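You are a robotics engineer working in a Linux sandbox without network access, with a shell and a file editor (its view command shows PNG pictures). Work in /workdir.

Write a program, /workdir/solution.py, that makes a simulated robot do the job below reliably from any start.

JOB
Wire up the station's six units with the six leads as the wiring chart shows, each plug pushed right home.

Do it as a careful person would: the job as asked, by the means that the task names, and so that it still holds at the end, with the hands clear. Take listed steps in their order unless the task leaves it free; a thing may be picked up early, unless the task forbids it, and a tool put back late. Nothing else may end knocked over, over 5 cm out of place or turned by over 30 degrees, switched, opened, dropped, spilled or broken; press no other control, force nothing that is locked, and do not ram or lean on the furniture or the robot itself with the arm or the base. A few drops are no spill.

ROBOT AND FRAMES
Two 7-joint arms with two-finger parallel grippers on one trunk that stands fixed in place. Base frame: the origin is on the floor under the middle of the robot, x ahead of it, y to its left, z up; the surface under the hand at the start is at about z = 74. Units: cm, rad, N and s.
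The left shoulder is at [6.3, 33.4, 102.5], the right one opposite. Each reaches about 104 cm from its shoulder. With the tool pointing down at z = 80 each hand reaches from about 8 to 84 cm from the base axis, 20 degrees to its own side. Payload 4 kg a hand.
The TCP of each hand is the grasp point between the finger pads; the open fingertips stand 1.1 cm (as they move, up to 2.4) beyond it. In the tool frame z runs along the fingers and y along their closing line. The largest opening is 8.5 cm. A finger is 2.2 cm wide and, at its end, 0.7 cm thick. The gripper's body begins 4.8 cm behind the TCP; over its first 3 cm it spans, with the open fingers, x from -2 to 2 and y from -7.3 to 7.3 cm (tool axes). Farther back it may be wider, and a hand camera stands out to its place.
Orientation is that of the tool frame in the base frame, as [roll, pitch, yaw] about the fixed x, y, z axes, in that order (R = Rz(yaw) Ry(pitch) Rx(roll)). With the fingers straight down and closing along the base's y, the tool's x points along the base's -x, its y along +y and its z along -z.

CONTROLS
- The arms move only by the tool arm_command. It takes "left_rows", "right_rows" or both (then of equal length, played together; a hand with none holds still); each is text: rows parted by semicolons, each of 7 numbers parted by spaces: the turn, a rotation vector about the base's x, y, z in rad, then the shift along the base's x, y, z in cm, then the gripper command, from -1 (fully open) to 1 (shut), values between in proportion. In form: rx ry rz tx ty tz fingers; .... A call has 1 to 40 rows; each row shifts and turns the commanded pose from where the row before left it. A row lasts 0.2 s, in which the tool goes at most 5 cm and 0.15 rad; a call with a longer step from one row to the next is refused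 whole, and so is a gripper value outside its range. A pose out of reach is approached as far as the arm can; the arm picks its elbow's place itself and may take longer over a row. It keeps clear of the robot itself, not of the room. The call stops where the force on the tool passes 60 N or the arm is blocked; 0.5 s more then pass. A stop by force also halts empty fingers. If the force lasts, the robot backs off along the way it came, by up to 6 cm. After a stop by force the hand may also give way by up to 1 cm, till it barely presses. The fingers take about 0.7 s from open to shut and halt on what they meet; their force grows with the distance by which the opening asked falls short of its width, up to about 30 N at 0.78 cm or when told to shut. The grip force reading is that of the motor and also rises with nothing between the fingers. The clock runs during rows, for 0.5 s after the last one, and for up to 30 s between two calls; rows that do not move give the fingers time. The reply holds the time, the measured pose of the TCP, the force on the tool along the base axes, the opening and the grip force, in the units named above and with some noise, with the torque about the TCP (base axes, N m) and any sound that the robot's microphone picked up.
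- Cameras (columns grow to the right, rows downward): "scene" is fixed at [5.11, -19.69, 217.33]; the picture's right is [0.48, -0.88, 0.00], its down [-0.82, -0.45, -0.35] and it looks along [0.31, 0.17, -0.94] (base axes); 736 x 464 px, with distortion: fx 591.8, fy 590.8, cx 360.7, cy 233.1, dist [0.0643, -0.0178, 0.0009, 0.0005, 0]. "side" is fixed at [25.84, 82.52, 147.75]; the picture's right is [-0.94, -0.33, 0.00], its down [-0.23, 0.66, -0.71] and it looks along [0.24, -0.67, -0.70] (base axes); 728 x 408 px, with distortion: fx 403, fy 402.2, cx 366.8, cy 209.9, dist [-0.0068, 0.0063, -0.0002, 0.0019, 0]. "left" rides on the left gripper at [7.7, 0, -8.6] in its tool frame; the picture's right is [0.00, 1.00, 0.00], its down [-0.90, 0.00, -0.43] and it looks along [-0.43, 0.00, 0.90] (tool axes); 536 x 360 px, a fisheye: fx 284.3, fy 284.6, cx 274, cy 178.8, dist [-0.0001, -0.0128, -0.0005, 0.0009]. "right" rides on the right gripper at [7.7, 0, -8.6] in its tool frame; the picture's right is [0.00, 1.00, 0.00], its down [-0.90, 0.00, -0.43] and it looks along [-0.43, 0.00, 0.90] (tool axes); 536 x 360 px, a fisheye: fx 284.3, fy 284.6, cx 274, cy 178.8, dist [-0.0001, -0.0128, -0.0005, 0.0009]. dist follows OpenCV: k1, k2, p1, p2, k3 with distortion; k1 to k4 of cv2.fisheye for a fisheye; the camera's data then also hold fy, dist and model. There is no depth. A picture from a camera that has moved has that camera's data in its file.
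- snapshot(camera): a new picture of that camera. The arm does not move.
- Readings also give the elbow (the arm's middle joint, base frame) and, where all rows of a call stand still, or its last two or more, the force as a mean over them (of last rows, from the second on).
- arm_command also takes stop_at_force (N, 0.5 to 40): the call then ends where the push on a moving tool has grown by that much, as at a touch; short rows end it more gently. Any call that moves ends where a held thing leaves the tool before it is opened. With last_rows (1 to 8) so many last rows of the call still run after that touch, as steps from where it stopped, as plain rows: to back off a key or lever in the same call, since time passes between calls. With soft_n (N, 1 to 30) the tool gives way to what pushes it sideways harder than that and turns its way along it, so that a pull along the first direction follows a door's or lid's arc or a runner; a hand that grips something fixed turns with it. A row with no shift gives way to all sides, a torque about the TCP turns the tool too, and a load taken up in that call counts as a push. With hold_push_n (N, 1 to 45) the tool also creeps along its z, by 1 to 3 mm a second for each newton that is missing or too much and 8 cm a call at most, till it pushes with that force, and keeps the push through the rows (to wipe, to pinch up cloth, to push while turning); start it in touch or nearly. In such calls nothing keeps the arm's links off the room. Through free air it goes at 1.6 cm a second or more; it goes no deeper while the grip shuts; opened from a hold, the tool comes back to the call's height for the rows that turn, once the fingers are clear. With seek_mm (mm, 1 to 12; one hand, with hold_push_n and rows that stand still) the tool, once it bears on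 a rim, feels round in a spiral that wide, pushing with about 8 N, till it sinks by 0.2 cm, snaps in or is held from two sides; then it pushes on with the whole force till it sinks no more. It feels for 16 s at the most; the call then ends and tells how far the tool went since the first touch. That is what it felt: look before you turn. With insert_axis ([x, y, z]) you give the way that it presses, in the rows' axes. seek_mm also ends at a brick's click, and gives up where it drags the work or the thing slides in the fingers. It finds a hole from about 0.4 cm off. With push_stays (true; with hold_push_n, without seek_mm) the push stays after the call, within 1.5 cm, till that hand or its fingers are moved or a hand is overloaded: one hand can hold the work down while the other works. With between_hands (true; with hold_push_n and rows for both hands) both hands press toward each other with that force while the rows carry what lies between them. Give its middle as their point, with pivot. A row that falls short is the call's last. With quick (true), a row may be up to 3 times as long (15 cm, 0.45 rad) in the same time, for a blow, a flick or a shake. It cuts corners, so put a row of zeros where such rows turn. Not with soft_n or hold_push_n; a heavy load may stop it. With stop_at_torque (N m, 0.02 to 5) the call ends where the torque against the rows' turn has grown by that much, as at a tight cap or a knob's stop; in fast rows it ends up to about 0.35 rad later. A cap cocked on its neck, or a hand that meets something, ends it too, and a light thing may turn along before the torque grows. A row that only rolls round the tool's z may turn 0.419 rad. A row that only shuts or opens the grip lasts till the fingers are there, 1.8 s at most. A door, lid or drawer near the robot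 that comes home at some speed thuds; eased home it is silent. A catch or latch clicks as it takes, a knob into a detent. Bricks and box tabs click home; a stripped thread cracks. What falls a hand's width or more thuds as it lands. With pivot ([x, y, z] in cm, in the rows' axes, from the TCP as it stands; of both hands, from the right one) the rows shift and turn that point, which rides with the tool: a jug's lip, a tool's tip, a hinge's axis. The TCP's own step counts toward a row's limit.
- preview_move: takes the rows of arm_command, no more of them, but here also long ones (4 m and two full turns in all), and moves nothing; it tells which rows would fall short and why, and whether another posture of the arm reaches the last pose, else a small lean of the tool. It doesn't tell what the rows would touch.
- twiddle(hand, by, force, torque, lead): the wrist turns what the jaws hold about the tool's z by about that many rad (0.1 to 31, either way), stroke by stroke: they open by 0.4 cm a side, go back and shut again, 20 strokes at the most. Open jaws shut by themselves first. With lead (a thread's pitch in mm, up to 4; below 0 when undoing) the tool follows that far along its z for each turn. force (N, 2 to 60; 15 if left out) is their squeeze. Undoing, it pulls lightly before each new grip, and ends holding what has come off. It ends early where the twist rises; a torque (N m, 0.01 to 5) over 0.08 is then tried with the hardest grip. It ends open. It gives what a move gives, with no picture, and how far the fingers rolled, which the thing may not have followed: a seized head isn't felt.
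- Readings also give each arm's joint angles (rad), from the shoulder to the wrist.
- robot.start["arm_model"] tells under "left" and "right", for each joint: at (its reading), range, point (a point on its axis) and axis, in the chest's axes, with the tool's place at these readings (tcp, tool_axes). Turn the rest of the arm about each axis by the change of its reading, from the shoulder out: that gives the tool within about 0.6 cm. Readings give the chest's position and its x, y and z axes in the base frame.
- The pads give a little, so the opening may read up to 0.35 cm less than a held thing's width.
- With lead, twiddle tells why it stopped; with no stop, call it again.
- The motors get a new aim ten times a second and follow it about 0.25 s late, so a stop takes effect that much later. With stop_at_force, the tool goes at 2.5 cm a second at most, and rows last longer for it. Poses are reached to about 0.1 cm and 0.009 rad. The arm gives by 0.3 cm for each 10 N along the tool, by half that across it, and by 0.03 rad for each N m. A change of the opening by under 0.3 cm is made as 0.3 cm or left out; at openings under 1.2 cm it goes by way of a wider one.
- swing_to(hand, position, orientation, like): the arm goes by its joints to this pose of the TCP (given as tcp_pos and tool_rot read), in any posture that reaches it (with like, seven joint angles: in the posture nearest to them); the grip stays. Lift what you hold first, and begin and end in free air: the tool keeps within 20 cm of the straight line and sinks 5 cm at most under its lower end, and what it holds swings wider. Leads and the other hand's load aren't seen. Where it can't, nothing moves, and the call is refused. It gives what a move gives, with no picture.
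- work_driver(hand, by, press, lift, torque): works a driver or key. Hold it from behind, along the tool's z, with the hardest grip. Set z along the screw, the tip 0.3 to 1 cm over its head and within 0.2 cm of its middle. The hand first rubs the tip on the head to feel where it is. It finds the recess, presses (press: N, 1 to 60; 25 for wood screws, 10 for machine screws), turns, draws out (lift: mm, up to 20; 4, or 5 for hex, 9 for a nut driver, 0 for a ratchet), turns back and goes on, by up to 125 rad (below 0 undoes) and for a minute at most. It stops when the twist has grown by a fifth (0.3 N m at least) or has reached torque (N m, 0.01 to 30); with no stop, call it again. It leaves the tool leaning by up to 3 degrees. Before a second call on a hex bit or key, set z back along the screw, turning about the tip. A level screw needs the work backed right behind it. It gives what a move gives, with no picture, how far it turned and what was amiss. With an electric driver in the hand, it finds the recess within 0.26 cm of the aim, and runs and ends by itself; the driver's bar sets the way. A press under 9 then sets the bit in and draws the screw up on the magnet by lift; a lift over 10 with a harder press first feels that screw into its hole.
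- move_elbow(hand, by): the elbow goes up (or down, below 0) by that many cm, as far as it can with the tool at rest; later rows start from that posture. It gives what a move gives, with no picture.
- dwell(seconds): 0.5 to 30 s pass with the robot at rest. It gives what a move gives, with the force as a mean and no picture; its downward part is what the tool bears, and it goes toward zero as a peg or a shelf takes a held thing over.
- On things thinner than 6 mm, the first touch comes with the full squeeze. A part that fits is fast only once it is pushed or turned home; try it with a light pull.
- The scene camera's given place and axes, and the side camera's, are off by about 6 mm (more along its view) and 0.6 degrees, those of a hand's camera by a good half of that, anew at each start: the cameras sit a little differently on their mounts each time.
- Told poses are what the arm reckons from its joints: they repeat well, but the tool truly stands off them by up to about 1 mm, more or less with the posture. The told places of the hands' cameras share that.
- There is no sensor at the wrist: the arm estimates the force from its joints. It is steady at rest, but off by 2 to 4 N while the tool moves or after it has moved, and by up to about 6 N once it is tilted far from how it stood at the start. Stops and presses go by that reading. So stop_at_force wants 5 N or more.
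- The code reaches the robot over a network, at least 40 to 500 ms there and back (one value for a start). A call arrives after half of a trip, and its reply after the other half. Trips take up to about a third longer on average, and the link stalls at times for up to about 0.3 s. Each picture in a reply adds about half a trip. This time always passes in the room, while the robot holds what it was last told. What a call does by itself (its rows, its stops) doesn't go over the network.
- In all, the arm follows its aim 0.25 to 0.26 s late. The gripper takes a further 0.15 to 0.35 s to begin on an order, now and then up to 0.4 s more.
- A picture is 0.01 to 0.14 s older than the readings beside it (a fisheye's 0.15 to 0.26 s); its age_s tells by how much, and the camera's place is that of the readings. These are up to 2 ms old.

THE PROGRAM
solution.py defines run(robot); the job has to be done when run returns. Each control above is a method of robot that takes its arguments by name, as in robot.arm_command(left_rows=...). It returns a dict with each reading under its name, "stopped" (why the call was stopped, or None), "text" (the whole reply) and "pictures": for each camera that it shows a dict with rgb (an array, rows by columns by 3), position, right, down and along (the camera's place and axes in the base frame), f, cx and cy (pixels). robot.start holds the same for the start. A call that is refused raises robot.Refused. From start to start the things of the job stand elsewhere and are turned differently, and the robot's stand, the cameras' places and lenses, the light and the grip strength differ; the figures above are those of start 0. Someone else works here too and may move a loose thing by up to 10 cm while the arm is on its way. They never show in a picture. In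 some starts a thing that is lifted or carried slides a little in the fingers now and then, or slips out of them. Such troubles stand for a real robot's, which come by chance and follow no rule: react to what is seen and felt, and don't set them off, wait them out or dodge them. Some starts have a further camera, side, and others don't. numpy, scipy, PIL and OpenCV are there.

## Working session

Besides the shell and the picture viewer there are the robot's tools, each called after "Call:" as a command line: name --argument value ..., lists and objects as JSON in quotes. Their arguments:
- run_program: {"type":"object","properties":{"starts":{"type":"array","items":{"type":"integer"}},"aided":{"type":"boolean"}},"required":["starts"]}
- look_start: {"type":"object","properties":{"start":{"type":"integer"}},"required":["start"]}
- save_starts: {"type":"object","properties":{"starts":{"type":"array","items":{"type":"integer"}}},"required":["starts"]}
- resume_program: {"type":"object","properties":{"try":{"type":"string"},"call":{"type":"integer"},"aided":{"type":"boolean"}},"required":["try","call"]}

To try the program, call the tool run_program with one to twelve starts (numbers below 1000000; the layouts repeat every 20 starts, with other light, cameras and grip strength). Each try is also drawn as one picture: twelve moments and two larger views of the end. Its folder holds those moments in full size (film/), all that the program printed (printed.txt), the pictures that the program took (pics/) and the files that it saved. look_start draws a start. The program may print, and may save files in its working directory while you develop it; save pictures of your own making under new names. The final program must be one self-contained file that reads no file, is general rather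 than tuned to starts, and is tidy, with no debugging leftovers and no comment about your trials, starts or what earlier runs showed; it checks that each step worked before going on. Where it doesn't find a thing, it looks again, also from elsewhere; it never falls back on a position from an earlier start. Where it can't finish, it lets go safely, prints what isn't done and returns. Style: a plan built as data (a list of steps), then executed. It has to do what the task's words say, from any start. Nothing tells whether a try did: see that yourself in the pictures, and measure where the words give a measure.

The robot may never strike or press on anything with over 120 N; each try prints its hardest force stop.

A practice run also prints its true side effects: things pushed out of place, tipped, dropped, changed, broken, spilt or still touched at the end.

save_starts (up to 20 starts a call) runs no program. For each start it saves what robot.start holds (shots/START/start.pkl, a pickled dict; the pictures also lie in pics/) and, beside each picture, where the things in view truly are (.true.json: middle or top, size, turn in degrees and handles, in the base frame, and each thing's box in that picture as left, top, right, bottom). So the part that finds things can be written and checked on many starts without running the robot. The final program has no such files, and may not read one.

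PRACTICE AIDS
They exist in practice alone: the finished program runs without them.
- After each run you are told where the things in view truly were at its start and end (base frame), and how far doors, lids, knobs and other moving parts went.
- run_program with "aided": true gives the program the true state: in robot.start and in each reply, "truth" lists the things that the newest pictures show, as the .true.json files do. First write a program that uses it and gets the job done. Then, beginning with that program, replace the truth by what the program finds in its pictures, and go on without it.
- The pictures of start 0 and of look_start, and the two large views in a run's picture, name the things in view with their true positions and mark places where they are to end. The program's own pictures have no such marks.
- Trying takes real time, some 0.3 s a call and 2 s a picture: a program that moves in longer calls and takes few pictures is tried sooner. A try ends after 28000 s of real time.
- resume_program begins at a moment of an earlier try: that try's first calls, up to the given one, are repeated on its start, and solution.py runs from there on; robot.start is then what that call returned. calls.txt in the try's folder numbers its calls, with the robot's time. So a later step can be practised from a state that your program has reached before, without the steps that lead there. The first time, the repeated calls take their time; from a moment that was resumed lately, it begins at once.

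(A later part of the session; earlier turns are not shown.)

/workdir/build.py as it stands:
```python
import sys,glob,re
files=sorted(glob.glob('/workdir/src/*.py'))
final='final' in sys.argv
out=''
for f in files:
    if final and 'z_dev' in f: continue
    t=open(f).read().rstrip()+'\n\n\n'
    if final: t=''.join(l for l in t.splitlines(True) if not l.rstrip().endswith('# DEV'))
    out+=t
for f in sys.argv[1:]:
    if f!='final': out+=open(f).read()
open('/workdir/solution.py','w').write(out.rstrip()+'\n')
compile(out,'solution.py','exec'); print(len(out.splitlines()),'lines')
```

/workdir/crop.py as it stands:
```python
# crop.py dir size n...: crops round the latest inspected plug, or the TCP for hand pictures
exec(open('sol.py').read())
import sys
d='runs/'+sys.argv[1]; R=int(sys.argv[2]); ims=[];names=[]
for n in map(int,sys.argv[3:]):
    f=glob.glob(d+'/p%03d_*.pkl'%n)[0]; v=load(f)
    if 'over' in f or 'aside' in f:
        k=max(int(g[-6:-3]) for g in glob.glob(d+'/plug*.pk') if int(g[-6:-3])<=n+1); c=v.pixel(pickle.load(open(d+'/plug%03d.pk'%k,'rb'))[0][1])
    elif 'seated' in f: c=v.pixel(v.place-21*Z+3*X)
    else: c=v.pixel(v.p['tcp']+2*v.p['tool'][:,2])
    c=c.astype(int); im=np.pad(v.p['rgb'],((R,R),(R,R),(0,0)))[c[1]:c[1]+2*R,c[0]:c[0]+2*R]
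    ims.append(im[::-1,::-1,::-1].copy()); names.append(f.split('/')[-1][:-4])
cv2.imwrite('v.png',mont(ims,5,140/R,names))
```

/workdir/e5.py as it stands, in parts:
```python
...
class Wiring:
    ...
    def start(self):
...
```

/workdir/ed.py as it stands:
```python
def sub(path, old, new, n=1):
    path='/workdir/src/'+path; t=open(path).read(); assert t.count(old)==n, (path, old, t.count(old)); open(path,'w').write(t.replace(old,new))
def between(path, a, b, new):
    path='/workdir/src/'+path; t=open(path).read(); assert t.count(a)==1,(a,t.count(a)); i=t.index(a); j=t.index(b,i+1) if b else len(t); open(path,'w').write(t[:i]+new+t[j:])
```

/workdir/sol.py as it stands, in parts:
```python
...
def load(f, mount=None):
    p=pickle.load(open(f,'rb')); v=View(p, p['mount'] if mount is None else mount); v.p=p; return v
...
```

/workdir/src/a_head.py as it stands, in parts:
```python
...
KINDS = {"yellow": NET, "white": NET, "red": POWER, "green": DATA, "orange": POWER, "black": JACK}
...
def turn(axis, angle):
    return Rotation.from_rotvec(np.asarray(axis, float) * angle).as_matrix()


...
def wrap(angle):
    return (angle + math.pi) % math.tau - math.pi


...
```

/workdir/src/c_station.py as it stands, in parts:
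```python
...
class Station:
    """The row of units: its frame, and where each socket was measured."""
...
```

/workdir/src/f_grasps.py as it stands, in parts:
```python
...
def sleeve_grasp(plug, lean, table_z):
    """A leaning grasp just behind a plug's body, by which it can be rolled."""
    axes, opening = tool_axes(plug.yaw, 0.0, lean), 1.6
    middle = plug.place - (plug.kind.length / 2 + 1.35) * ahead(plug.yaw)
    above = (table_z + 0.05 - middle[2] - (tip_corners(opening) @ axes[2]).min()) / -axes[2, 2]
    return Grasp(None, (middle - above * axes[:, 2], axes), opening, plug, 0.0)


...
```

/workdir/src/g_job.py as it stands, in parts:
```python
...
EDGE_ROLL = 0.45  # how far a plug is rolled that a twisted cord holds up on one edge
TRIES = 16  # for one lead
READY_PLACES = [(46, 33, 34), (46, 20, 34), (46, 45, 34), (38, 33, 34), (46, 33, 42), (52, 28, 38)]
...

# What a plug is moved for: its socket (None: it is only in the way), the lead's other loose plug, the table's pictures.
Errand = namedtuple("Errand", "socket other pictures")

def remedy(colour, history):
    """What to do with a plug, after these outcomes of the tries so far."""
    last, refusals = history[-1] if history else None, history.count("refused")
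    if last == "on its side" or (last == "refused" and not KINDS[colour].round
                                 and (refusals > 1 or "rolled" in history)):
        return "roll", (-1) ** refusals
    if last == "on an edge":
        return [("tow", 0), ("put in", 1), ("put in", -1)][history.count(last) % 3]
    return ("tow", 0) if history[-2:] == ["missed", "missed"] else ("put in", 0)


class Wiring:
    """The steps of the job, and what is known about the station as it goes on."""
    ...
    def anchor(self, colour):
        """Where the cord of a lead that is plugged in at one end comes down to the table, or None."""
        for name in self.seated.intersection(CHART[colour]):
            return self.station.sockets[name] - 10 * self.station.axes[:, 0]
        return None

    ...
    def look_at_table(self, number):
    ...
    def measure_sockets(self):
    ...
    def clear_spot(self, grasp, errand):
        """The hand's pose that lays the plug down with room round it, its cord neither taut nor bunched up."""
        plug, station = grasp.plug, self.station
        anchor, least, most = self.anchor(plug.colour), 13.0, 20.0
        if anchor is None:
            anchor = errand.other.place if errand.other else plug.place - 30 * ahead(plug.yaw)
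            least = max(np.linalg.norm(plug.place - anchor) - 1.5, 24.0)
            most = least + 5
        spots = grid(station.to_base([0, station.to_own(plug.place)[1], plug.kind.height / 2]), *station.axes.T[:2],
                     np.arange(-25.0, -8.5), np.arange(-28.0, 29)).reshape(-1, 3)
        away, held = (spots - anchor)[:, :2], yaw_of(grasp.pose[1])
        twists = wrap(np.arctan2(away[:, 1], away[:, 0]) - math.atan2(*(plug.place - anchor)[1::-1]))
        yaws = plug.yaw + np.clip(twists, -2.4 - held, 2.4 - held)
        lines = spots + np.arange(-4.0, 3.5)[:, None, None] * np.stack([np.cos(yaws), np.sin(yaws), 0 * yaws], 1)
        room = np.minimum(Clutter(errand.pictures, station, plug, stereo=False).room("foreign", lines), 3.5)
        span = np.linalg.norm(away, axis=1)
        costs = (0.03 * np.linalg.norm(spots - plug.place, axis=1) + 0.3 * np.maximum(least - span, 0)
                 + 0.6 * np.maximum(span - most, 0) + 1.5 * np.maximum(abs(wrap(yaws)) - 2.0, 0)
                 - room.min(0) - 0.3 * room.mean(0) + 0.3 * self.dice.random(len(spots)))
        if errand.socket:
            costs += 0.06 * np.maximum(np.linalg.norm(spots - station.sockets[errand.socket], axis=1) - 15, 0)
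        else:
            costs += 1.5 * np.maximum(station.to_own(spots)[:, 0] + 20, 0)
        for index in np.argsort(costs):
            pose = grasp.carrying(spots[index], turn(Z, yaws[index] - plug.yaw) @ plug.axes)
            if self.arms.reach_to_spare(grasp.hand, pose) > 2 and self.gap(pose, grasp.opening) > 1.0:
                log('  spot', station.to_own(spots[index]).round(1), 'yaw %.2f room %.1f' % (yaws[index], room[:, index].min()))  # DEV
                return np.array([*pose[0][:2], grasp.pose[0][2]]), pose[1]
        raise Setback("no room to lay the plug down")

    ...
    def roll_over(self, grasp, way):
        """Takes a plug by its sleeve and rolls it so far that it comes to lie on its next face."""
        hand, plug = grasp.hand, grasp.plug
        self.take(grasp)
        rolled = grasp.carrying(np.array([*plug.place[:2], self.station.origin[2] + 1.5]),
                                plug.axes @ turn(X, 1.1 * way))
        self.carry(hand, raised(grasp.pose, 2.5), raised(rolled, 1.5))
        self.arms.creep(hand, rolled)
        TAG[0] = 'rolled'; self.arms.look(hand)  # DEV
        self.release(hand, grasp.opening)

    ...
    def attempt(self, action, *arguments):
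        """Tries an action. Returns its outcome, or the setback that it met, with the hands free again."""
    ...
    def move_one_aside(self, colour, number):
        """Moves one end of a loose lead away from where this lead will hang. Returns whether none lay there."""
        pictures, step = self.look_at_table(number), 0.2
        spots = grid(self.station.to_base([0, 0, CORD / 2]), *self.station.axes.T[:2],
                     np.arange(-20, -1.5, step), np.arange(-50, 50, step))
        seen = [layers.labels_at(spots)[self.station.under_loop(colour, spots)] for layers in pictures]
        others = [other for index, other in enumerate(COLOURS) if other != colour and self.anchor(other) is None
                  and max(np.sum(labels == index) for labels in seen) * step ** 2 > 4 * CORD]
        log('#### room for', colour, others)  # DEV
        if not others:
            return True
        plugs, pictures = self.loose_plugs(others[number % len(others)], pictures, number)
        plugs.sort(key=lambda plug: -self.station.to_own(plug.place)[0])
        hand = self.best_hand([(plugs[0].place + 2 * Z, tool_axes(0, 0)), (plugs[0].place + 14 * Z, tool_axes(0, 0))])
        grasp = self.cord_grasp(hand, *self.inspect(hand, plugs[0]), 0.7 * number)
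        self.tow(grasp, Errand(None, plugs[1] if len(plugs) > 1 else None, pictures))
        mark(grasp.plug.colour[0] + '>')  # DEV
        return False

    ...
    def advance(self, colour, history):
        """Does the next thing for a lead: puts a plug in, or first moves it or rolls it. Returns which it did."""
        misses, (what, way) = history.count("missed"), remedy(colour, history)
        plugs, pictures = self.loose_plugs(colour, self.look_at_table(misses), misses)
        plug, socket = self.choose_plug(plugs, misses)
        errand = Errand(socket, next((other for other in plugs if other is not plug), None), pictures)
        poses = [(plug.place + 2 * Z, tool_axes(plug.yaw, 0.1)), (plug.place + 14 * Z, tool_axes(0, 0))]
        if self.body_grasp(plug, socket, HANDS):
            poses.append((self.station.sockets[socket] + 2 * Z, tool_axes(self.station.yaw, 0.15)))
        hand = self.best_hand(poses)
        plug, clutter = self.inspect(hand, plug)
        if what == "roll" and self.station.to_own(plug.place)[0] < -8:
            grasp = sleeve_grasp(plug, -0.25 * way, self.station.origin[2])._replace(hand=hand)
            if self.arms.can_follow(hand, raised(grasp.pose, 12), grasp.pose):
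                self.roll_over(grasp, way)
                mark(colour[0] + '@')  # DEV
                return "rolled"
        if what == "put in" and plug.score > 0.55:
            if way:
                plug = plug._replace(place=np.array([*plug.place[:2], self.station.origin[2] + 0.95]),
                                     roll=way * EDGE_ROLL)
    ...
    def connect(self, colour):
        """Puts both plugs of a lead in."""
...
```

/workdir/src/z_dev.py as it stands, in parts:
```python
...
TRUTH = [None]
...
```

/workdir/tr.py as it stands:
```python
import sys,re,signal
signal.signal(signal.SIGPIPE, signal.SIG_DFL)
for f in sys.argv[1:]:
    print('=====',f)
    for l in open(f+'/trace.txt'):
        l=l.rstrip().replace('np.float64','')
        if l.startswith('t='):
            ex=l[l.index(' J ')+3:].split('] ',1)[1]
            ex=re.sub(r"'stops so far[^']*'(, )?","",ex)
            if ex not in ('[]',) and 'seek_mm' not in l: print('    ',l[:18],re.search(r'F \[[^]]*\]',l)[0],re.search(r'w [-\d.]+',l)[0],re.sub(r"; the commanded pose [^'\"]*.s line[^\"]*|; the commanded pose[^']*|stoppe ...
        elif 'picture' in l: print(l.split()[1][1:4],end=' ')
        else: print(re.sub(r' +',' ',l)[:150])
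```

View /workdir/v.png

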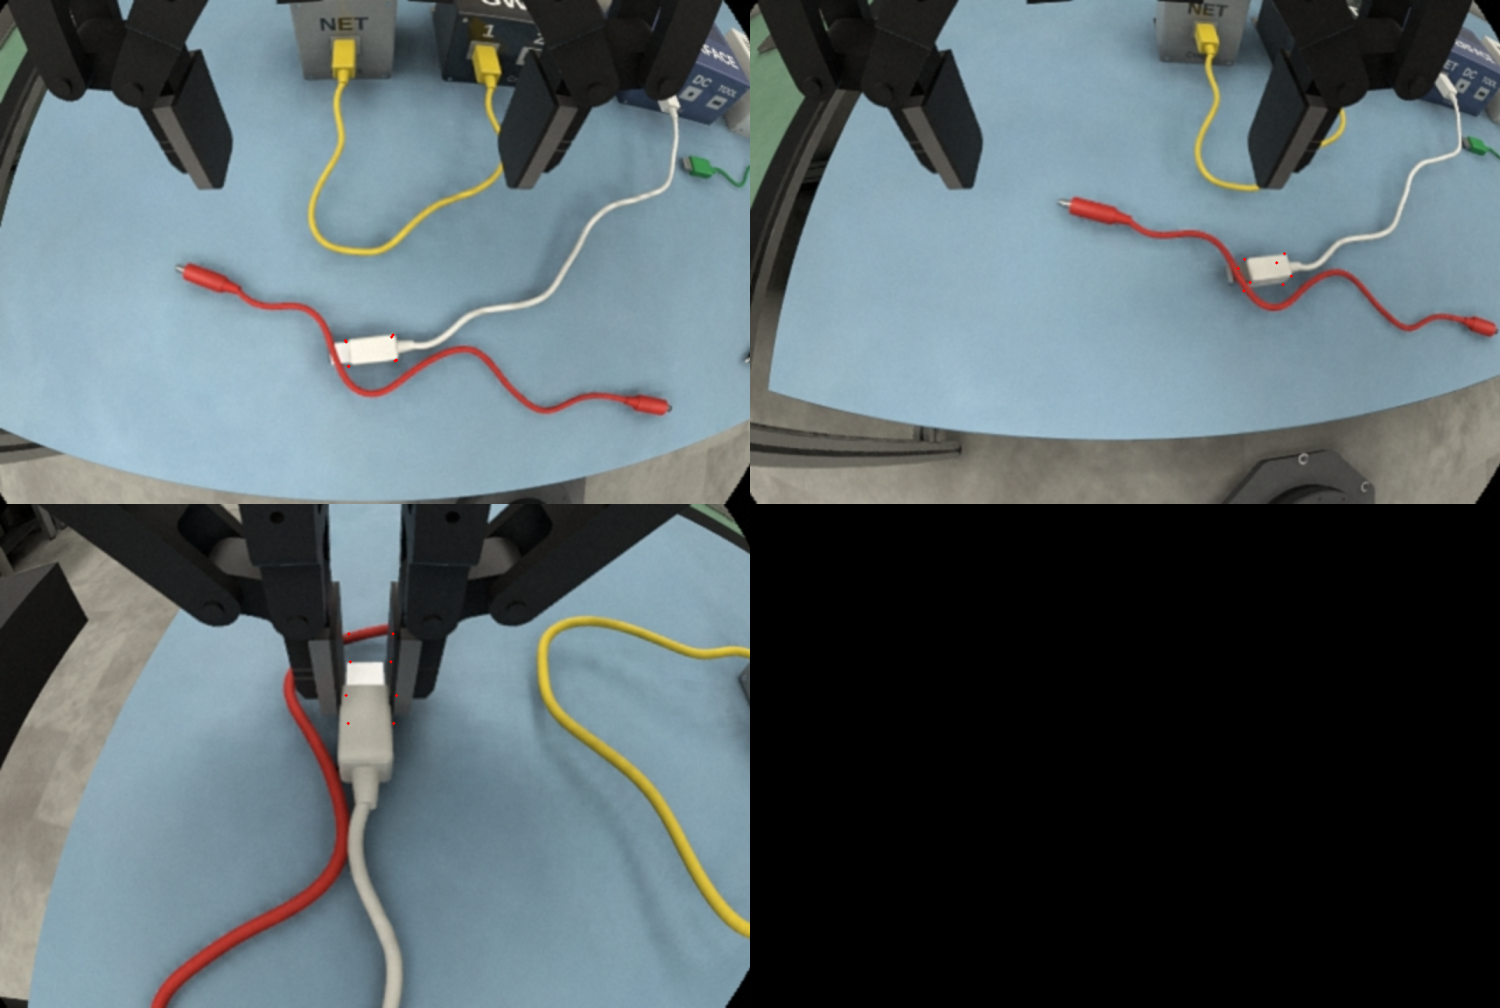

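```bash
cd /workdir && cat > p1.py <<'EOF'
from ed import *
between('g_job.py','def remedy(','    if last == "on an edge"','''def remedy(colour, history):
    """What to do with a plug, after these outcomes of the tries so far."""
    last = history[-1] if history else None
    faces = [outcome for outcome in history if outcome in ("on its side", "refused")]
    if last == "on its side" or (last == "refused" and not KINDS[colour].round and len(faces) > 1):
        # A roll went the wrong way if the plug sprang back, or if it then would not go in, being upside down.
        return "roll", (-1) ** sum(pair != ("refused", "on its side") for pair in zip(faces, faces[1:]))
''')
sub('g_job.py','turn(X, 1.1 * way)','turn(X, ROLL * way)')
sub('g_job.py','sleeve_grasp(plug, -0.25 * way,','sleeve_grasp(plug, -ROLL / 3 * way,')
sub('g_job.py','TRIES = 16','ROLL = 1.35  # how far a plug is rolled to lay it on its next face\nTRIES = 16')
EOF
python3 p1.py; grep -n "" runs/010_start22/calls.txt | awk -F'[ :]+' '{print}' | grep -E " 42[0-9]\.[0-9]" | cut -c1-120; head -3 runs/010_start22/calls.txt | cut -c1-200; cat src/e_plugs.py
```

```text
263:263 421.0 s arm_command
264:264 422.2 s arm_command
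265:265 424.5 s arm_command
266:266 424.6 s snapshot
267:267 424.9 s snapshot
268:268 427.6 s arm_command
269:269 427.7 s snapshot
270:270 429.3 s arm_command
271:271 429.4 s snapshot
272:272 429.8 s preview_move
1 13.3 s swing_to
2 25.9 s swing_to
3 27.8 s arm_command
# ---------------------------------------------------------------- finding plugs

# Hue (degrees) and strength of each lead's colour, as it differs from the table's.
HUES = {"yellow": (14, 1.2), "orange": (-5, 1.25), "red": (-21, 1.0), "green": (84, 0.48), "white": (-2, 0.44)}
HIDDEN, BARE = -2, -1


class Layers:
    """For each lead, how much of each pixel it covers; and which pixels show the table top at all."""

    def __init__(self, view, station, solids):
        image = cv2.GaussianBlur(view.image, (0, 0), 0.6)
        light = image.sum(-1) / TABLE_COLOUR.sum()
        red, green, blue = np.moveaxis(image - light[..., None] * TABLE_COLOUR, -1, 0)
        warm, lush = red - blue, green - (red + blue) / 2
        hue, strength = np.degrees(np.arctan2(lush, warm)), np.hypot(warm, lush) / (light + 0.05)
        lit = light > 0.3
        bare = (strength < 0.12) & (light > 0.35)
        self.view, (self.open, inland) = view, open_view(view, station, solids, bare)
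        cores = {"green": (hue > 50) & (hue < 130) & (strength > 0.27) & lit,
                 "yellow": (hue > 5) & (hue < 35) & (strength > 0.55) & lit,
                 "orange": (hue > -13) & (hue <= 5) & (strength > 0.55) & lit,
                 "red": (hue > -45) & (hue <= -13) & (strength > 0.55) & (light > 0.2)}
        plain = inland & ~ndimage.binary_dilation(np.any(list(cores.values()), 0), iterations=2)
        ground = cv2.GaussianBlur(np.where(bare, light, 0), (0, 0), 12) + 1e-3
        ground /= cv2.GaussianBlur(bare.astype(np.float32), (0, 0), 12) + 1e-3
        cores["white"] = (warm > 0.2 * ground) & (light > 1.08 * ground) & plain
        dark_line = light < 0.64 * np.minimum(cv2.morphologyEx(light, cv2.MORPH_CLOSE, np.ones((7, 7))), ground)
        cores["black"] = ((light < 0.52 * ground) & (strength > 0.08) | dark_line) & plain
        gaps = np.array([ndimage.distance_transform_edt(~ndimage.binary_opening(cores[colour], np.ones((1, 2))))
                         for colour in COLOURS])
        self.owner = np.where(gaps.min(0) <= 3.5, gaps.argmin(0), BARE)
        self.cover = {}
        for index, colour in enumerate(COLOURS):
            if colour == "black":
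                cover = (0.78 - light / ground) / 0.42
            else:
                angle, full = HUES[colour]
                cover = (warm * math.cos(math.radians(angle)) + lush * math.sin(math.radians(angle))) / (full * ground)
            self.cover[colour] = np.where(self.owner == index, np.clip(cover, 0, 1.2), 0).astype(np.float32)
        self.anything = np.max(list(self.cover.values()), 0)
        self.labels = np.where(self.open, np.where(self.anything > 0.3, self.owner, BARE), HIDDEN).astype(np.float32)

    def labels_at(self, points):
        """For each point the index of the lead that shows there, or BARE, or HIDDEN."""
        labels = self.view.sample(self.labels, points, HIDDEN, cv2.INTER_NEAREST)
        return np.where(np.linalg.norm(points - self.view.place, axis=-1) < 50, labels, HIDDEN)


def corners(low, high):
    return np.array([(x, y, z) for x in (low[0], high[0]) for y in (low[1], high[1]) for z in (low[2], high[2])])


def edge_points(box, count):
    """Points along the edges of a box that is given by its eight corners."""
    return np.concatenate([np.linspace(box[i], box[i | bit], count) for i in range(8) for bit in (1, 2, 4)
                           if not i & bit])


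def unit_boxes():
    """The units and what stands on them, as (low, high) corners in the station's frame."""
    boxes = []
    for unit in UNITS.values():
        boxes.append(((0, unit.y - unit.width / 2, 0), (unit.depth, unit.y + unit.width / 2, unit.height)))
        if unit.knob:
            boxes.append(((2.0, unit.y - 1.5, unit.height), (5.5, unit.y + 1.5, unit.height + unit.knob)))
    return np.array(boxes, float)


def fingertip(opening):
    """How far the fingertips stand beyond the TCP; they swing on a linkage."""
    return math.sqrt(5.72 ** 2 - (opening / 2 - 0.53) ** 2) - 3.27


def finger_boxes(opening):
    """The fingers and their linkage, as (low, high) corners in the tool's frame."""
    half, tip = opening / 2, fingertip(opening)
    one = [((-1.1, half, tip - 1.9), (1.1, half + 0.8, tip)),
           ((-1.1, half, tip - 3.8), (1.1, half + 1.4, tip - 1.9)),
           ((-1.95, half, tip - 6.0), (1.95, half + 1.6, tip - 3.8)),
           ((-1.4, half, tip - 6.0), (1.4, half + 3.2, tip - 4.3)),
           ((-1.4, half, tip - 4.3), (1.4, half + 2.4, tip - 3.5)),
           ((-1.95, 0.6, -7.5), (1.95, half + 1.6, tip - 6.0))]
    return np.array(one + [((a[0], -b[1], a[2]), (b[0], -a[1], b[2])) for a, b in one])


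def tip_corners(opening):
    boxes = finger_boxes(opening)
    return np.concatenate([corners(*boxes[0]), corners(*boxes[len(boxes) // 2])])


def hand_boxes(opening):
    """Fingers, knuckles, body and camera, as (low, high) corners in the tool's frame."""
    knuckles = max(6.0, opening / 2 + 3.1)
    return np.concatenate([finger_boxes(opening),
                           [((-1.95, -knuckles, -8.5), (1.95, knuckles, fingertip(opening) - 6.0)),
                            ((-3.8, -4.3, -14.0), (3.8, 4.3, -7.1)), ((4.0, -2.5, -12.0), (10.0, 2.5, -7.0))]])


def open_view(view, station, solids, bare):
    """The pixels that show the table or its rim, hidden by none of the solids; and those well inside the rim."""
    hidden = np.zeros(view.size[::-1], np.uint8)
    for solid in solids:
        points = edge_points(solid, 6)
        points = points[(points - view.place) @ view.axes[2] > 0]
        if len(points) > 2:
            cv2.fillConvexPoly(hidden, cv2.convexHull(view.pixel(points).round().astype(np.int32)), 1)
    pixels = np.stack(np.meshgrid(*map(np.arange, view.size)), -1)
    spots = station.to_own(view.on_level(pixels, station.origin[2]))[..., :2]
    shown = spots[..., 0] < np.where(abs(spots[..., 1]) < ROW_END, 0.0, 14.0)
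    shown &= np.linalg.norm(pixels - view.centre, axis=-1) < 1.02 * view.focal[0]
    shown &= ~ndimage.binary_dilation(hidden, iterations=2) & (pixels[..., 1] < view.size[1] - 25)
    table = ndimage.binary_opening(bare & shown, np.ones((3, 3)), iterations=4)
    if not table.any():
        raise Setback("the picture shows no table")
    coarse = spots[::4, ::4]
    beyond = outside_by(np.concatenate([spots[table][::7], [(5, ROW_END), (5, -ROW_END)]]), coarse.reshape(-1, 2))
    beyond = cv2.resize(beyond.reshape(coarse.shape[:2]), tuple(view.size))
    return shown & (beyond < 3.0), beyond < -0.4


class Plug(namedtuple("Plug", "colour place yaw pitch roll score")):
    """A plug's pose: the middle of its body, and where its nose points."""

    @property
    def kind(self):
        return KINDS[self.colour]

    @property
    def axes(self):
        return turn(Z, self.yaw) @ turn(Y, -self.pitch) @ turn(X, self.roll)


def plug_parts(kind):
    """The corners of a plug's body, sleeve and nose, in its own frame (x toward the nose)."""
    angles = np.arange(12) * math.tau / 12
    circle = np.stack([np.cos(angles), np.sin(angles)], 1) * 0.505
    section = circle if kind.round else np.array([(-0.5, -0.5), (-0.5, 0.5), (0.5, 0.5), (0.5, -0.5)])

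    def prism(*slices):
        return np.array([(x, y, z) for x, shape in slices for y, z in shape])

    half, body, nose = kind.length / 2, section * (kind.width, kind.height), section * kind.nose[1:]
    return (prism((-half, body), (half, body)), prism((-half, circle * 0.8), (-half - SLEEVE, circle * 0.6)),
            prism((half, nose), (half + kind.nose[0], nose)))


def outside_by(outline, pixels):
    """How far each pixel lies outside the convex hull of the outline's points (below 0: inside)."""
    hull = outline[cv2.convexHull(outline.astype(np.float32), returnPoints=False)[:, 0]]
    sides = np.roll(hull, -1, 0) - hull
    normals = np.stack([sides[:, 1], -sides[:, 0]], 1) / (np.linalg.norm(sides, axis=1, keepdims=True) + 1e-9)
    return (pixels @ normals.T - (hull * normals).sum(1)).max(1)


class Patch:
    """The pixels round a plug in one picture, to which its silhouette is fitted."""

    def __init__(self, layers, plug, margin):
        self.view, self.parts, self.white = layers.view, plug_parts(plug.kind), plug.colour == "white"
        outlines = self.outlines(plug)
        reach = margin * self.view.focal[0] / np.linalg.norm(plug.place - self.view.place) + 2
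        every = np.concatenate(outlines)
        low = np.clip(every.min(0) - reach, 0, self.view.size).astype(int)
        high = np.clip(every.max(0) + reach, 0, self.view.size).astype(int)
        pixels = np.stack(np.meshgrid(*map(np.arange, low, high)), -1).reshape(-1, 2)
        middle = self.view.pixel(plug.place)
        rear = self.view.pixel(plug.place - plug.axes[:, 0] * (plug.kind.length / 2 + SLEEVE - 0.2))
        pixels = pixels[(outside_by(every, pixels) < reach) & ((pixels - rear) @ (middle - rear) > 0)]
        owner = layers.owner[pixels[:, 1], pixels[:, 0]]
        foreign = (owner != COLOURS.index(plug.colour)) & (layers.anything[pixels[:, 1], pixels[:, 0]] > 0.25)
        usable = layers.open[pixels[:, 1], pixels[:, 0]] & ~foreign
        if self.white:
            usable &= (outside_by(outlines[2], pixels) > 1.5) | (outside_by(outlines[0], pixels) < 0.5)
        self.share = usable.mean() if len(usable) else 0.0
        self.pixels = pixels[usable]
        self.seen = layers.cover[plug.colour][self.pixels[:, 1], self.pixels[:, 0]]
        inner = self.seen[self.drawn(plug) > 0.9]
        self.level = np.percentile(inner, 60) if len(inner) > 5 else 0.0
        self.seen = np.clip(self.seen / max(self.level, 0.5) * 1.5 - 0.2, 0, 1)

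    def outlines(self, plug):
        axes = plug.axes
        return [self.view.pixel(plug.place + part @ axes.T) for part in self.parts]

    def drawn(self, plug):
        body, sleeve, _ = self.outlines(plug)
        gap = np.minimum(outside_by(body, self.pixels), outside_by(sleeve, self.pixels))
        return 0.5 - 0.5 * np.tanh(gap / 1.2)

    def overlap(self, plug):
        drawn = self.drawn(plug)
        return np.minimum(drawn, self.seen).sum() / (np.maximum(drawn, self.seen).sum() + 1e-6)


def fit_plug(plug, pictures, free=(0, 1, 3), margins=(0.9, 0.5)):
    """Moves a plug until its silhouette fits the pictures. free: which of x, y, z, yaw, pitch, roll may change."""
    free, slack = list(free), np.array([3.0, 3.0, 0.5, 1.0, 0.2, 0.3])[list(free)]
    first = np.array([*plug.place, plug.yaw, plug.pitch, plug.roll])

    def posed(change):
        pose = first.copy()
        pose[free] += change
        return plug._replace(place=pose[:3], yaw=wrap(pose[3]), pitch=pose[4], roll=pose[5])

    change, patches = np.zeros(len(free)), []
    for margin in margins:
        patches = [Patch(layers, posed(change), margin) for layers in pictures]
        patches = [patch for patch in patches if patch.share > 0.33 and len(patch.pixels) > 60]
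        if not patches:
            return plug._replace(score=0.0)

        def misfit(values):
            return np.concatenate([patch.drawn(posed(values)) - patch.seen for patch in patches] + [values / slack])

        change = least_squares(misfit, change, x_scale=slack, max_nfev=15, xtol=1e-3, ftol=1e-3).x
    return posed(change)._replace(score=min(patch.overlap(posed(change)) for patch in patches))


def cord_behind(layers, plug):
    """How surely a cord leaves the plug at its rear end (0 to 1)."""
    end = plug.place - ahead(plug.yaw) * (plug.kind.length / 2 + SLEEVE)
    fan = np.array([[end - ahead(plug.yaw + angle) * distance for angle in np.linspace(-0.9, 0.9, 25)]
                    for distance in (0.5, 1.0, 1.5, 2.0, 2.5)])
    return np.clip(2.5 * layers.view.sample(layers.cover[plug.colour], fan).max(1), 0, 1).mean()


def find_plugs(layers, station, colour):
    """The plugs of one lead that lie on the table in this picture, the clearest first."""
    kind, step = KINDS[colour], 0.15
    points = grid(station.to_base([0, 0, kind.height / 2]), station.axes[:, 0], station.axes[:, 1],
                  np.arange(-36, 14, step), np.arange(-70, 70, step))
    near = np.linalg.norm(points - layers.view.place, axis=-1) < 55
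    cover = layers.view.sample(layers.cover[colour] * layers.open, points) * near
    smooth = cv2.GaussianBlur(np.minimum(cover, 0.8), (0, 0), 0.55 / step)
    peaks = np.argwhere((smooth == ndimage.maximum_filter(smooth, round(3 / step))) & (smooth > 0.3))
    found = []
    for i, j in sorted(peaks, key=lambda peak: -smooth[tuple(peak)])[:12]:
        window = np.s_[max(i - 16, 0):i + 17, max(j - 16, 0):j + 17]
        weights = np.maximum(smooth[window] - 0.7 * smooth[i, j], 0).ravel()
        spots = points[window].reshape(-1, 3)
        axis = np.linalg.eigh(np.cov(spots[:, :2].T, aweights=weights))[1][:, 1]
        middle, yaw = np.average(spots, 0, weights), math.atan2(axis[1], axis[0])
        trials = [fit_plug(Plug(colour, middle + 0.2 * ahead(way), way, 0.0, 0.0, 0.0), [layers])
                  for way in (yaw, wrap(yaw + math.pi))]
        best = max(trials, key=lambda plug: plug.score + 0.3 * cord_behind(layers, plug))
        if best.score > 0.6 and all(np.linalg.norm(best.place - other.place) > 1.5 for other in found):
            found.append(best)
    return sorted(found, key=lambda plug: -plug.score)
```

```bash
cd /workdir && cat > e10.py <<'EOF'
def run(robot):
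    print(sorted(robot.start)[:40], list(robot.start.get('pictures') or []))
    w = Wiring(robot)
    w.station = Station(56.8, -1.5, 0.0, 74.0)
    w.measure_sockets()
    w.seated = {("CAMERA", "NET"), ("SWITCH", "1"), ("INTERFACE", "NET")}
    w.connect("white")
    print(w.seated)
EOF
python3 build.py e10.py; grep -E "^(station|table|sockets)" runs/010_start22/trace.txt
```

```text
1473 lines
station [57.08 -1.17 74.  ] 0.57
table [np.float64(74.0042323350227), np.float64(73.9742323350227)]
sockets [56.84 -1.5  73.99] 0.0007 13
```

Call:
resume_program --try "010_start22" --call 265 --aided true

```text
start 22: the program crashed; ended at 821 s after 324 calls; force stops 0; side effects: none; picture: runs/011_start22/film.png
truly, at the start (base frame, cm): yellow lead middle [45.4, 15.8, 74.4]; yellow plug middle [45.2, 31.5, 74.8], turned -5.0 degrees; yellow plug middle [46.4, 0.0, 74.7], turned -177.0 degrees; white lead middle [42.0, 23.8, 74.4]; white plug middle [41.1, 39.9, 74.7], turned 5.0 degrees; white plug middle [43.6, 7.7, 74.7], turned -173.0 degrees; red lead middle [33.7, 18.5, 74.2]; red plug middle [35.0, 34.3, 74.6], turned -4.0 degrees; red plug middle [32.8, 2.4, 74.6], turned 176.0 degrees; green lead middle [47.9, -19.1, 74.2]; green plug middle [51.7, -3.6, 74.5], turned -14.0 degrees; green plug middle [44.0, -34.6, 74.5], turned 166.0 degrees; orange lead middle [37.1, -17.8, 74.2]; orange plug middle [39.6, -2.0, 74.6], turned -9.0 degrees; orange plug middle [34.6, -33.6, 74.6], turned 171.0 degrees; black lead middle [39.5, -30.0, 74.3]
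truly, at the end (base frame, cm): yellow lead middle [47.0, 34.0, 77.4]; yellow plug middle [55.5, 36.6, 78.0], turned -91.0 degrees; yellow plug middle [55.5, 26.5, 78.1], turned -90.0 degrees; white lead middle [42.9, 13.5, 76.8]; white plug middle [42.4, 25.7, 74.8], turned 45.0 degrees; white plug middle [55.5, 9.3, 78.0], turned -89.0 degrees; red lead middle [34.5, 18.6, 74.2]; red plug middle [37.0, 34.5, 74.6], turned -6.0 degrees; red plug middle [32.8, 2.4, 74.6], turned 176.0 degrees; green lead middle [47.9, -19.1, 74.2]; green plug middle [51.7, -3.6, 74.5], turned -14.0 degrees; green plug middle [44.0, -34.6, 74.5], turned 166.0 degrees; orange lead middle [37.1, -17.8, 74.2]; orange plug middle [39.6, -2.0, 74.6], turned -9.0 degrees; orange plug middle [34.6, -33.6, 74.6], turned 171.0 degrees; black lead middle [39.5, -30.0, 74.3]
['arm_model', 'chest axes', 'chest position', "left joints allow a turn about the tool's z of", 'left_elbow', 'left_ft_force', 'left_ft_torque', 'left_grasp_force', 'left_grip_width', 'left_joint angles', 'left_tcp_pos', 'left_tool_rot', 'pictures', "right joints allow a turn about the tool's z of", 'right_elbow', 'right_ft_force', 'right_ft_torque', 'right_grasp_force', 'right_grip_width', 'right_joint angles', 'right_tcp_pos', 'right_tool_rot', 'stopped', 't', 'text', 'truth'] []
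!( plug lies on its side) !(ingers shut on nothing) !( plug lies on its side) !(ingers shut on nothing) !( plug lies on its side) !(ingers shut on nothing) !( plug lies on its side) !(lead caught or slipped) w~ !( plug lies on its side) !(ingers shut on nothing) !( plug lies on its side) !(lead caught or slipped) !( plug lies on its side) w~ !( plug lies on its side) Traceback (most recent call last):
  File "<frozen runpy>", line 203, in _run_module_as_main
  File "<frozen runpy>", line 88, in _run_code
  File "solution.py", line 1472, in run
    w.connect("white")
    ~~~~~~~~~^^^^^^^^^
  File "solution.py", line 1389, in connect
    raise trouble
  File "solution.py", line 1300, in attempt
    return action(*arguments)
  File "solution.py", line 1370, in advance
    self.put_in(grasp, errand)
    ~~~~~~~~~~~^^^^^^^^^^^^^^^
  File "solution.py", line 1225, in put_in
    raise Setback("the plug lies on its side", "on an edge" if abs(grasp.plug.roll) > 0.3 else "on its side")
<run_path>.Setback: the plug lies on its side
```

```bash
cd /workdir && cat > p1.py <<'EOF'
from ed import *
sub('g_job.py','sleeve_grasp(plug, -ROLL / 3 * way,','sleeve_grasp(plug, -0.25 * way,')
sub('g_job.py','ROLL = 1.35 ','ROLL = 1.1 ')
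EOF
python3 p1.py; sed -i 's/^    print(sorted.*$//; s/    w.connect("white")/    w.attempt(w.connect, "white")/' e10.py; python3 build.py e10.py
```

```text
1473 lines
```

Call:
resume_program --try "010_start22" --call 265 --aided true

```text
start 22: the program ran to its end; ended at 853 s after 342 calls; force stops 0; side effects: none; picture: runs/012_start22/film.png
truly, at the start (base frame, cm): yellow lead middle [45.4, 15.8, 74.4]; yellow plug middle [45.2, 31.5, 74.8], turned -5.0 degrees; yellow plug middle [46.4, 0.0, 74.7], turned -177.0 degrees; white lead middle [42.0, 23.8, 74.4]; white plug middle [41.1, 39.9, 74.7], turned 5.0 degrees; white plug middle [43.6, 7.7, 74.7], turned -173.0 degrees; red lead middle [33.7, 18.5, 74.2]; red plug middle [35.0, 34.3, 74.6], turned -4.0 degrees; red plug middle [32.8, 2.4, 74.6], turned 176.0 degrees; green lead middle [47.9, -19.1, 74.2]; green plug middle [51.7, -3.6, 74.5], turned -14.0 degrees; green plug middle [44.0, -34.6, 74.5], turned 166.0 degrees; orange lead middle [37.1, -17.8, 74.2]; orange plug middle [39.6, -2.0, 74.6], turned -9.0 degrees; orange plug middle [34.6, -33.6, 74.6], turned 171.0 degrees; black lead middle [39.5, -30.0, 74.3]
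truly, at the end (base frame, cm): yellow lead middle [47.4, 34.3, 76.1]; yellow plug middle [55.5, 36.6, 78.0], turned -91.0 degrees; yellow plug middle [55.5, 26.5, 78.0], turned -89.0 degrees; white lead middle [44.2, 15.8, 76.6]; white plug middle [44.2, 29.6, 74.7], turned 13.0 degrees; white plug middle [55.5, 9.3, 78.0], turned -90.0 degrees; red lead middle [34.5, 18.6, 74.2]; red plug middle [37.0, 34.5, 74.6], turned -6.0 degrees; red plug middle [32.8, 2.4, 74.6], turned 176.0 degrees; green lead middle [47.9, -19.1, 74.2]; green plug middle [51.7, -3.6, 74.5], turned -14.0 degrees; green plug middle [44.0, -34.6, 74.5], turned 166.0 degrees; orange lead middle [37.1, -17.8, 74.2]; orange plug middle [39.6, -2.0, 74.6], turned -9.0 degrees; orange plug middle [34.6, -33.6, 74.6], turned 171.0 degrees; black lead middle [39.5, -30.0, 74.3]
!( plug lies on its side) w@ !( plug lies on its side) w@ !( plug lies on its side) w@ !( plug lies on its side) w@ !( plug lies on its side) w@ !( plug lies on its side) w@ !( plug lies on its side) w@ !( plug lies on its side) w@ !( plug lies on its side) {('SWITCH', '1'), ('INTERFACE', 'NET'), ('CAMERA', 'NET')}
```

```bash
cd /workdir && python3 tr.py runs/012_start22 | cut -c1-150 | grep -v -E "down|SETB|body" | head -50; ls runs/012_start22 | grep -E "over|rolled" | tr '\n' ' '; python3 crop.py 012_start22 60 $(ls runs/012_start22 | grep -E "over|rolled" | head -20 | cut -c2-4 | sed 's/^0*//')
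```

```text
===== runs/012_start22
000 001 002 003 004 005 006 007 008 009 sockets [56.79 -1.41 74. ] 0.0012 10
010 011 012 013 014 015 016 017 018 019 sockets [56.78 -1.4 73.99] 0.0005 10
020 021 022 023 024 025 026 027 028 029 sockets [56.79 -1.41 73.99] 0.0001 10
030 031 ## white [([-9.0, 25.4], 0.56, 0.86)]
032 033  fit 0.86 0.87 err [-0.01 0.08 -0.01] yaw -2.35 pitch 0.00 tilt 90 size [1.5, 1.4, 5.1]
034  width 1.41
035 036 ## white [([-9.0, 25.6], 0.58, 0.87)]
037 038  fit 0.88 0.88 err [ 0.03 0.05 -0.01] yaw -2.15 pitch 0.00 tilt 90 size [1.5, 1.4, 5.1]
039  width 0.78
     t=509.0 left n=9 d F [3.5, 3.0, 0.4] w 0.78 ["row 9: the force "]
040 041 042 ## white [([-9.5, 26.4], 0.47, 0.88)]
043 044  fit 0.84 0.85 err [ 0.01 0.11 -0.01] yaw -0.53 pitch 0.00 tilt 90 size [1.5, 1.4, 5.1]
045  width 1.41
046 047 ## white [([-9.6, 26.6], 0.48, 0.87)]
048 049  fit 0.84 0.84 err [ 0.08 0.06 -0.01] yaw -0.57 pitch 0.00 tilt 90 size [1.5, 1.4, 5.1]
050  width 0.78
051 052 053 ## white [([-9.5, 26.6], 0.61, 0.87)]
054 055  fit 0.87 0.87 err [ 0.04 0.09 -0.11] yaw -1.70 pitch 0.00 tilt 90 size [1.5, 1.4, 5.1]
056  width 1.41
057 058 ## white [([-9.6, 26.8], 0.62, 0.86)]
059 060  fit 0.87 0.87 err [-0. 0.1 -0.11] yaw -1.72 pitch 0.00 tilt 90 size [1.5, 1.4, 5.1]
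     t=595.4 left n=10  F [0.9, 0.3, -0.7] w 1.59 ["row 10: the force "]
061  width 0.78
062 063 064 ## white [([-10.4, 27.7], 0.61, 0.88)]
065 066  fit 0.88 0.88 err [ 0.05 0.09 -0.01] yaw -0.50 pitch 0.00 tilt 90 size [1.5, 1.4, 5.1]
067  width 1.41
068 069 ## white [([-10.4, 27.8], 0.62, 0.87)]
070 071  fit 0.88 0.88 err [ 0.03 0.05 -0.01] yaw -0.55 pitch 0.00 tilt 90 size [1.5, 1.4, 5.1]
072  width 0.78
073 074 075 ## white [([-10.1, 27.8], 0.74, 0.86)]
076 077  fit 0.89 0.89 err [ 0.06 -0.01 -0.01] yaw -1.85 pitch 0.00 tilt 90 size [1.5, 1.4, 5.1]
078  width 1.41
079 080 ## white [([-10.3, 28.0], 0.75, 0.88)]
081 082  fit 0.89 0.89 err [ 0.08 0.02 -0.11] yaw -1.58 pitch 0.00 tilt 90 size [1.5, 1.4, 5.1]
083  width 0.78
084 085 086 ## white [([-11.2, 28.9], 0.74, 0.87)]
087 088  fit 0.89 0.90 err [ 0.04 0.08 -0.11] yaw -0.68 pitch 0.00 tilt 90 size [1.5, 1.4, 5.1]
089  width 1.41
090 091 ## white [([-11.3, 29.1], 0.74, 0.88)]
092 093  fit 0.89 0.89 err [ 0.12 0.05 -0.11] yaw -1.24 pitch 0.00 tilt 90 size [1.5, 1.4, 5.1]
094  width 0.78
095      t=757.3 left n=4 d F [-1.4, -2.8, -0.1] w 1.59 ['left hand out of reach, approached as far as the arm can: row 3 (row 3: joint 4 at its end (
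096 097 ## white [([-11.0, 29.1], 0.81, 0.88)]
098 099  fit 0.89 0.90 err [ 0.03 0.07 -0.01] yaw -0.87 pitch 0.00 tilt 90 size [1.5, 1.4, 5.1]
100  width 1.41
101 102 ## white [([-11.1, 29.2], 0.81, 0.88)]
103 104  fit 0.89 0.89 err [ 0.03 0.08 -0.11] yaw -1.46 pitch 0.00 tilt 90 size [1.5, 1.4, 5.1]
105  width 0.78
106 107 108 ## white [([-12.0, 30.0], 0.83, 0.89)]
p032_left_over.pkl p037_left_over.pkl p040_left_rolled.pkl p043_left_over.pkl p048_left_over.pkl p051_left_rolled.pkl p054_left_over.pkl p059_left_over.pkl p062_left_rolled.pkl p065_left_over.pkl p070_left_over.pkl p073_left_rolled.pkl p076_left_over.pkl p081_left_over.pkl p084_left_rolled.pkl p087_left_over.pkl p092_left_over.pkl p095_left_rolled.pkl p098_left_over.pkl p103_left_over.pkl p106_left_rolled.pkl p109_left_over.pkl p114_left_over.pkl p117_left_rolled.pkl 
```

View /workdir/v.png

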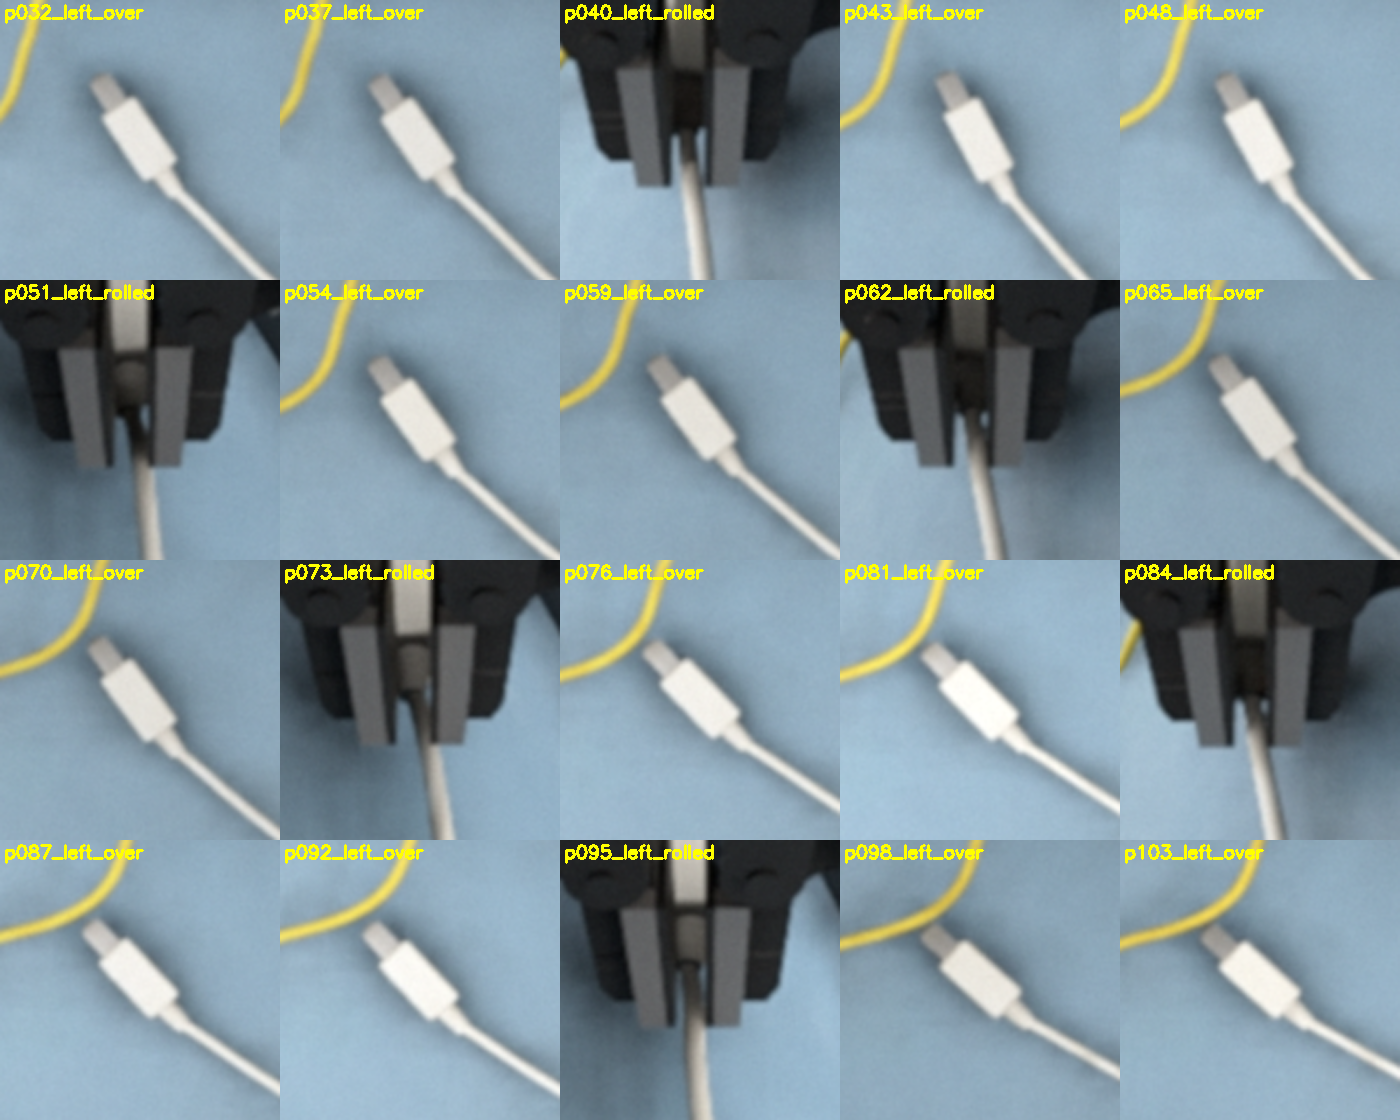

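```bash
cd /workdir && cat > p1.py <<'EOF'
from ed import *
between('g_job.py','# What a plug is moved for','def remedy(','''# What a plug is moved for: its socket (None: it is only in the way), the lead's other loose plug, the table's pictures,
# and whether the cord is to be laid out straight. A sharply bent cord twists, and tips a square plug over.
Errand = namedtuple("Errand", "socket other pictures straight")


''')
sub('g_job.py','anchor, least, most = self.anchor(plug.colour), 13.0, 20.0','anchor, least, most = self.anchor(plug.colour), 18.0 if errand.straight else 13.0, 20.0')
sub('g_job.py','''        twists = wrap(np.arctan2(away[:, 1], away[:, 0]) - math.atan2(*(plug.place - anchor)[1::-1]))
''','''        bearing = plug.yaw if errand.straight else math.atan2(*(plug.place - anchor)[1::-1])
        twists = wrap(np.arctan2(away[:, 1], away[:, 0]) - bearing)
''')
sub('g_job.py','        if errand.socket:\n','        if errand.socket and not errand.straight:\n')
sub('g_job.py','else None, pictures))','else None, pictures, False))')
sub('g_job.py','if other is not plug), None), pictures)','if other is not plug), None), pictures, STRAIGHT[0])')
EOF
python3 p1.py; cat > e10.py <<'EOF'
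STRAIGHT=[True]
def tilt(w, colour):
    w.look_at_table(0)
    print([(t['centre'], t.get('tilt'), t['yaw']) for t in TRUTH[0] if t['name'] == colour + ' plug'])
def do(w, colour, what, way):
    global remedy
    remedy = lambda c, h: (what, way)
    print(what, way, w.attempt(w.advance, colour, []), end=' '); tilt(w, colour)
def run(robot):
    w = Wiring(robot)
    w.station = Station(56.8, -1.5, 0.0, 74.0)
    w.arms.mount = dict(left=MOUNT[0], right=MOUNT[1])
    w.seated = {("CAMERA", "NET"), ("SWITCH", "1"), ("INTERFACE", "NET")}
    tilt(w, 'white')
    do(w, 'white', 'tow', 0)
    do(w, 'white', 'roll', 1)
    do(w, 'white', 'roll', -1)
    do(w, 'white', 'roll', -1)
    do(w, 'green', 'roll', -1)
    do(w, 'green', 'roll', 1)
EOF
python3 - <<'EOF' >> e10.py
import pickle
print('MOUNT=np.array(%s)'%[pickle.load(open('/workdir/runs/010_start22/p%s_survey.pkl'%n,'rb'))['mount'].round(5).tolist() for n in ('078_left','079_right')])
EOF
python3 build.py e10.py
```

```text
1488 lines
```

Call:
resume_program --try "010_start22" --call 265 --aided true

```text
start 22: the program ran to its end; ended at 626 s after 142 calls; force stops 0; side effects: none; picture: runs/013_start22/film.png
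truly, at the start (base frame, cm): yellow lead middle [45.4, 15.8, 74.4]; yellow plug middle [45.2, 31.5, 74.8], turned -5.0 degrees; yellow plug middle [46.4, 0.0, 74.7], turned -177.0 degrees; white lead middle [42.0, 23.8, 74.4]; white plug middle [41.1, 39.9, 74.7], turned 5.0 degrees; white plug middle [43.6, 7.7, 74.7], turned -173.0 degrees; red lead middle [33.7, 18.5, 74.2]; red plug middle [35.0, 34.3, 74.6], turned -4.0 degrees; red plug middle [32.8, 2.4, 74.6], turned 176.0 degrees; green lead middle [47.9, -19.1, 74.2]; green plug middle [51.7, -3.6, 74.5], turned -14.0 degrees; green plug middle [44.0, -34.6, 74.5], turned 166.0 degrees; orange lead middle [37.1, -17.8, 74.2]; orange plug middle [39.6, -2.0, 74.6], turned -9.0 degrees; orange plug middle [34.6, -33.6, 74.6], turned 171.0 degrees; black lead middle [39.5, -30.0, 74.3]
truly, at the end (base frame, cm): yellow lead middle [47.4, 34.3, 76.1]; yellow plug middle [55.5, 36.6, 78.0], turned -91.0 degrees; yellow plug middle [55.5, 26.5, 78.1], turned -90.0 degrees; white lead middle [42.6, 4.5, 76.7]; white plug middle [31.9, -4.5, 74.8], turned -153.0 degrees; white plug middle [55.5, 9.3, 78.0], turned -90.0 degrees; red lead middle [34.8, 18.9, 74.2]; red plug middle [37.0, 34.5, 74.6], turned -6.0 degrees; red plug middle [32.8, 3.0, 74.6], turned 172.0 degrees; green lead middle [47.9, -19.5, 74.2]; green plug middle [51.7, -3.6, 74.5], turned -14.0 degrees; green plug middle [44.0, -35.3, 74.5], turned 166.0 degrees; orange lead middle [37.1, -17.8, 74.2]; orange plug middle [39.6, -2.0, 74.6], turned -9.0 degrees; orange plug middle [34.6, -33.6, 74.6], turned 171.0 degrees; black lead middle [39.5, -30.0, 74.3]
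[([47.8, 23.9, 74.7], 90, 79.0), ([55.5, 9.3, 78.0], 90, -90.0)]
w~ tow 0 moved [([30.1, -2.7, 74.9], 82, -170.0), ([55.5, 9.3, 78.0], 90, -90.0)]
w@ roll 1 rolled [([30.1, -3.3, 74.9], 81, -175.0), ([55.5, 9.3, 78.0], 90, -90.0)]
w@ roll -1 rolled [([30.2, -2.2, 74.9], 81, 173.0), ([55.5, 9.3, 78.0], 90, -90.0)]
w~ roll -1 moved [([31.9, -4.5, 74.8], 87, -153.0), ([55.5, 9.3, 78.0], 90, -90.0)]
!(ingers shut on nothing) roll -1 the fingers shut on nothing [([51.7, -3.6, 74.5], 90, -14.0), ([44.6, -35.2, 74.5], 90, 168.0)]
!(ingers shut on nothing) roll 1 the fingers shut on nothing [([51.7, -3.6, 74.5], 90, -14.0), ([44.0, -35.3, 74.5], 90, 166.0)]
```

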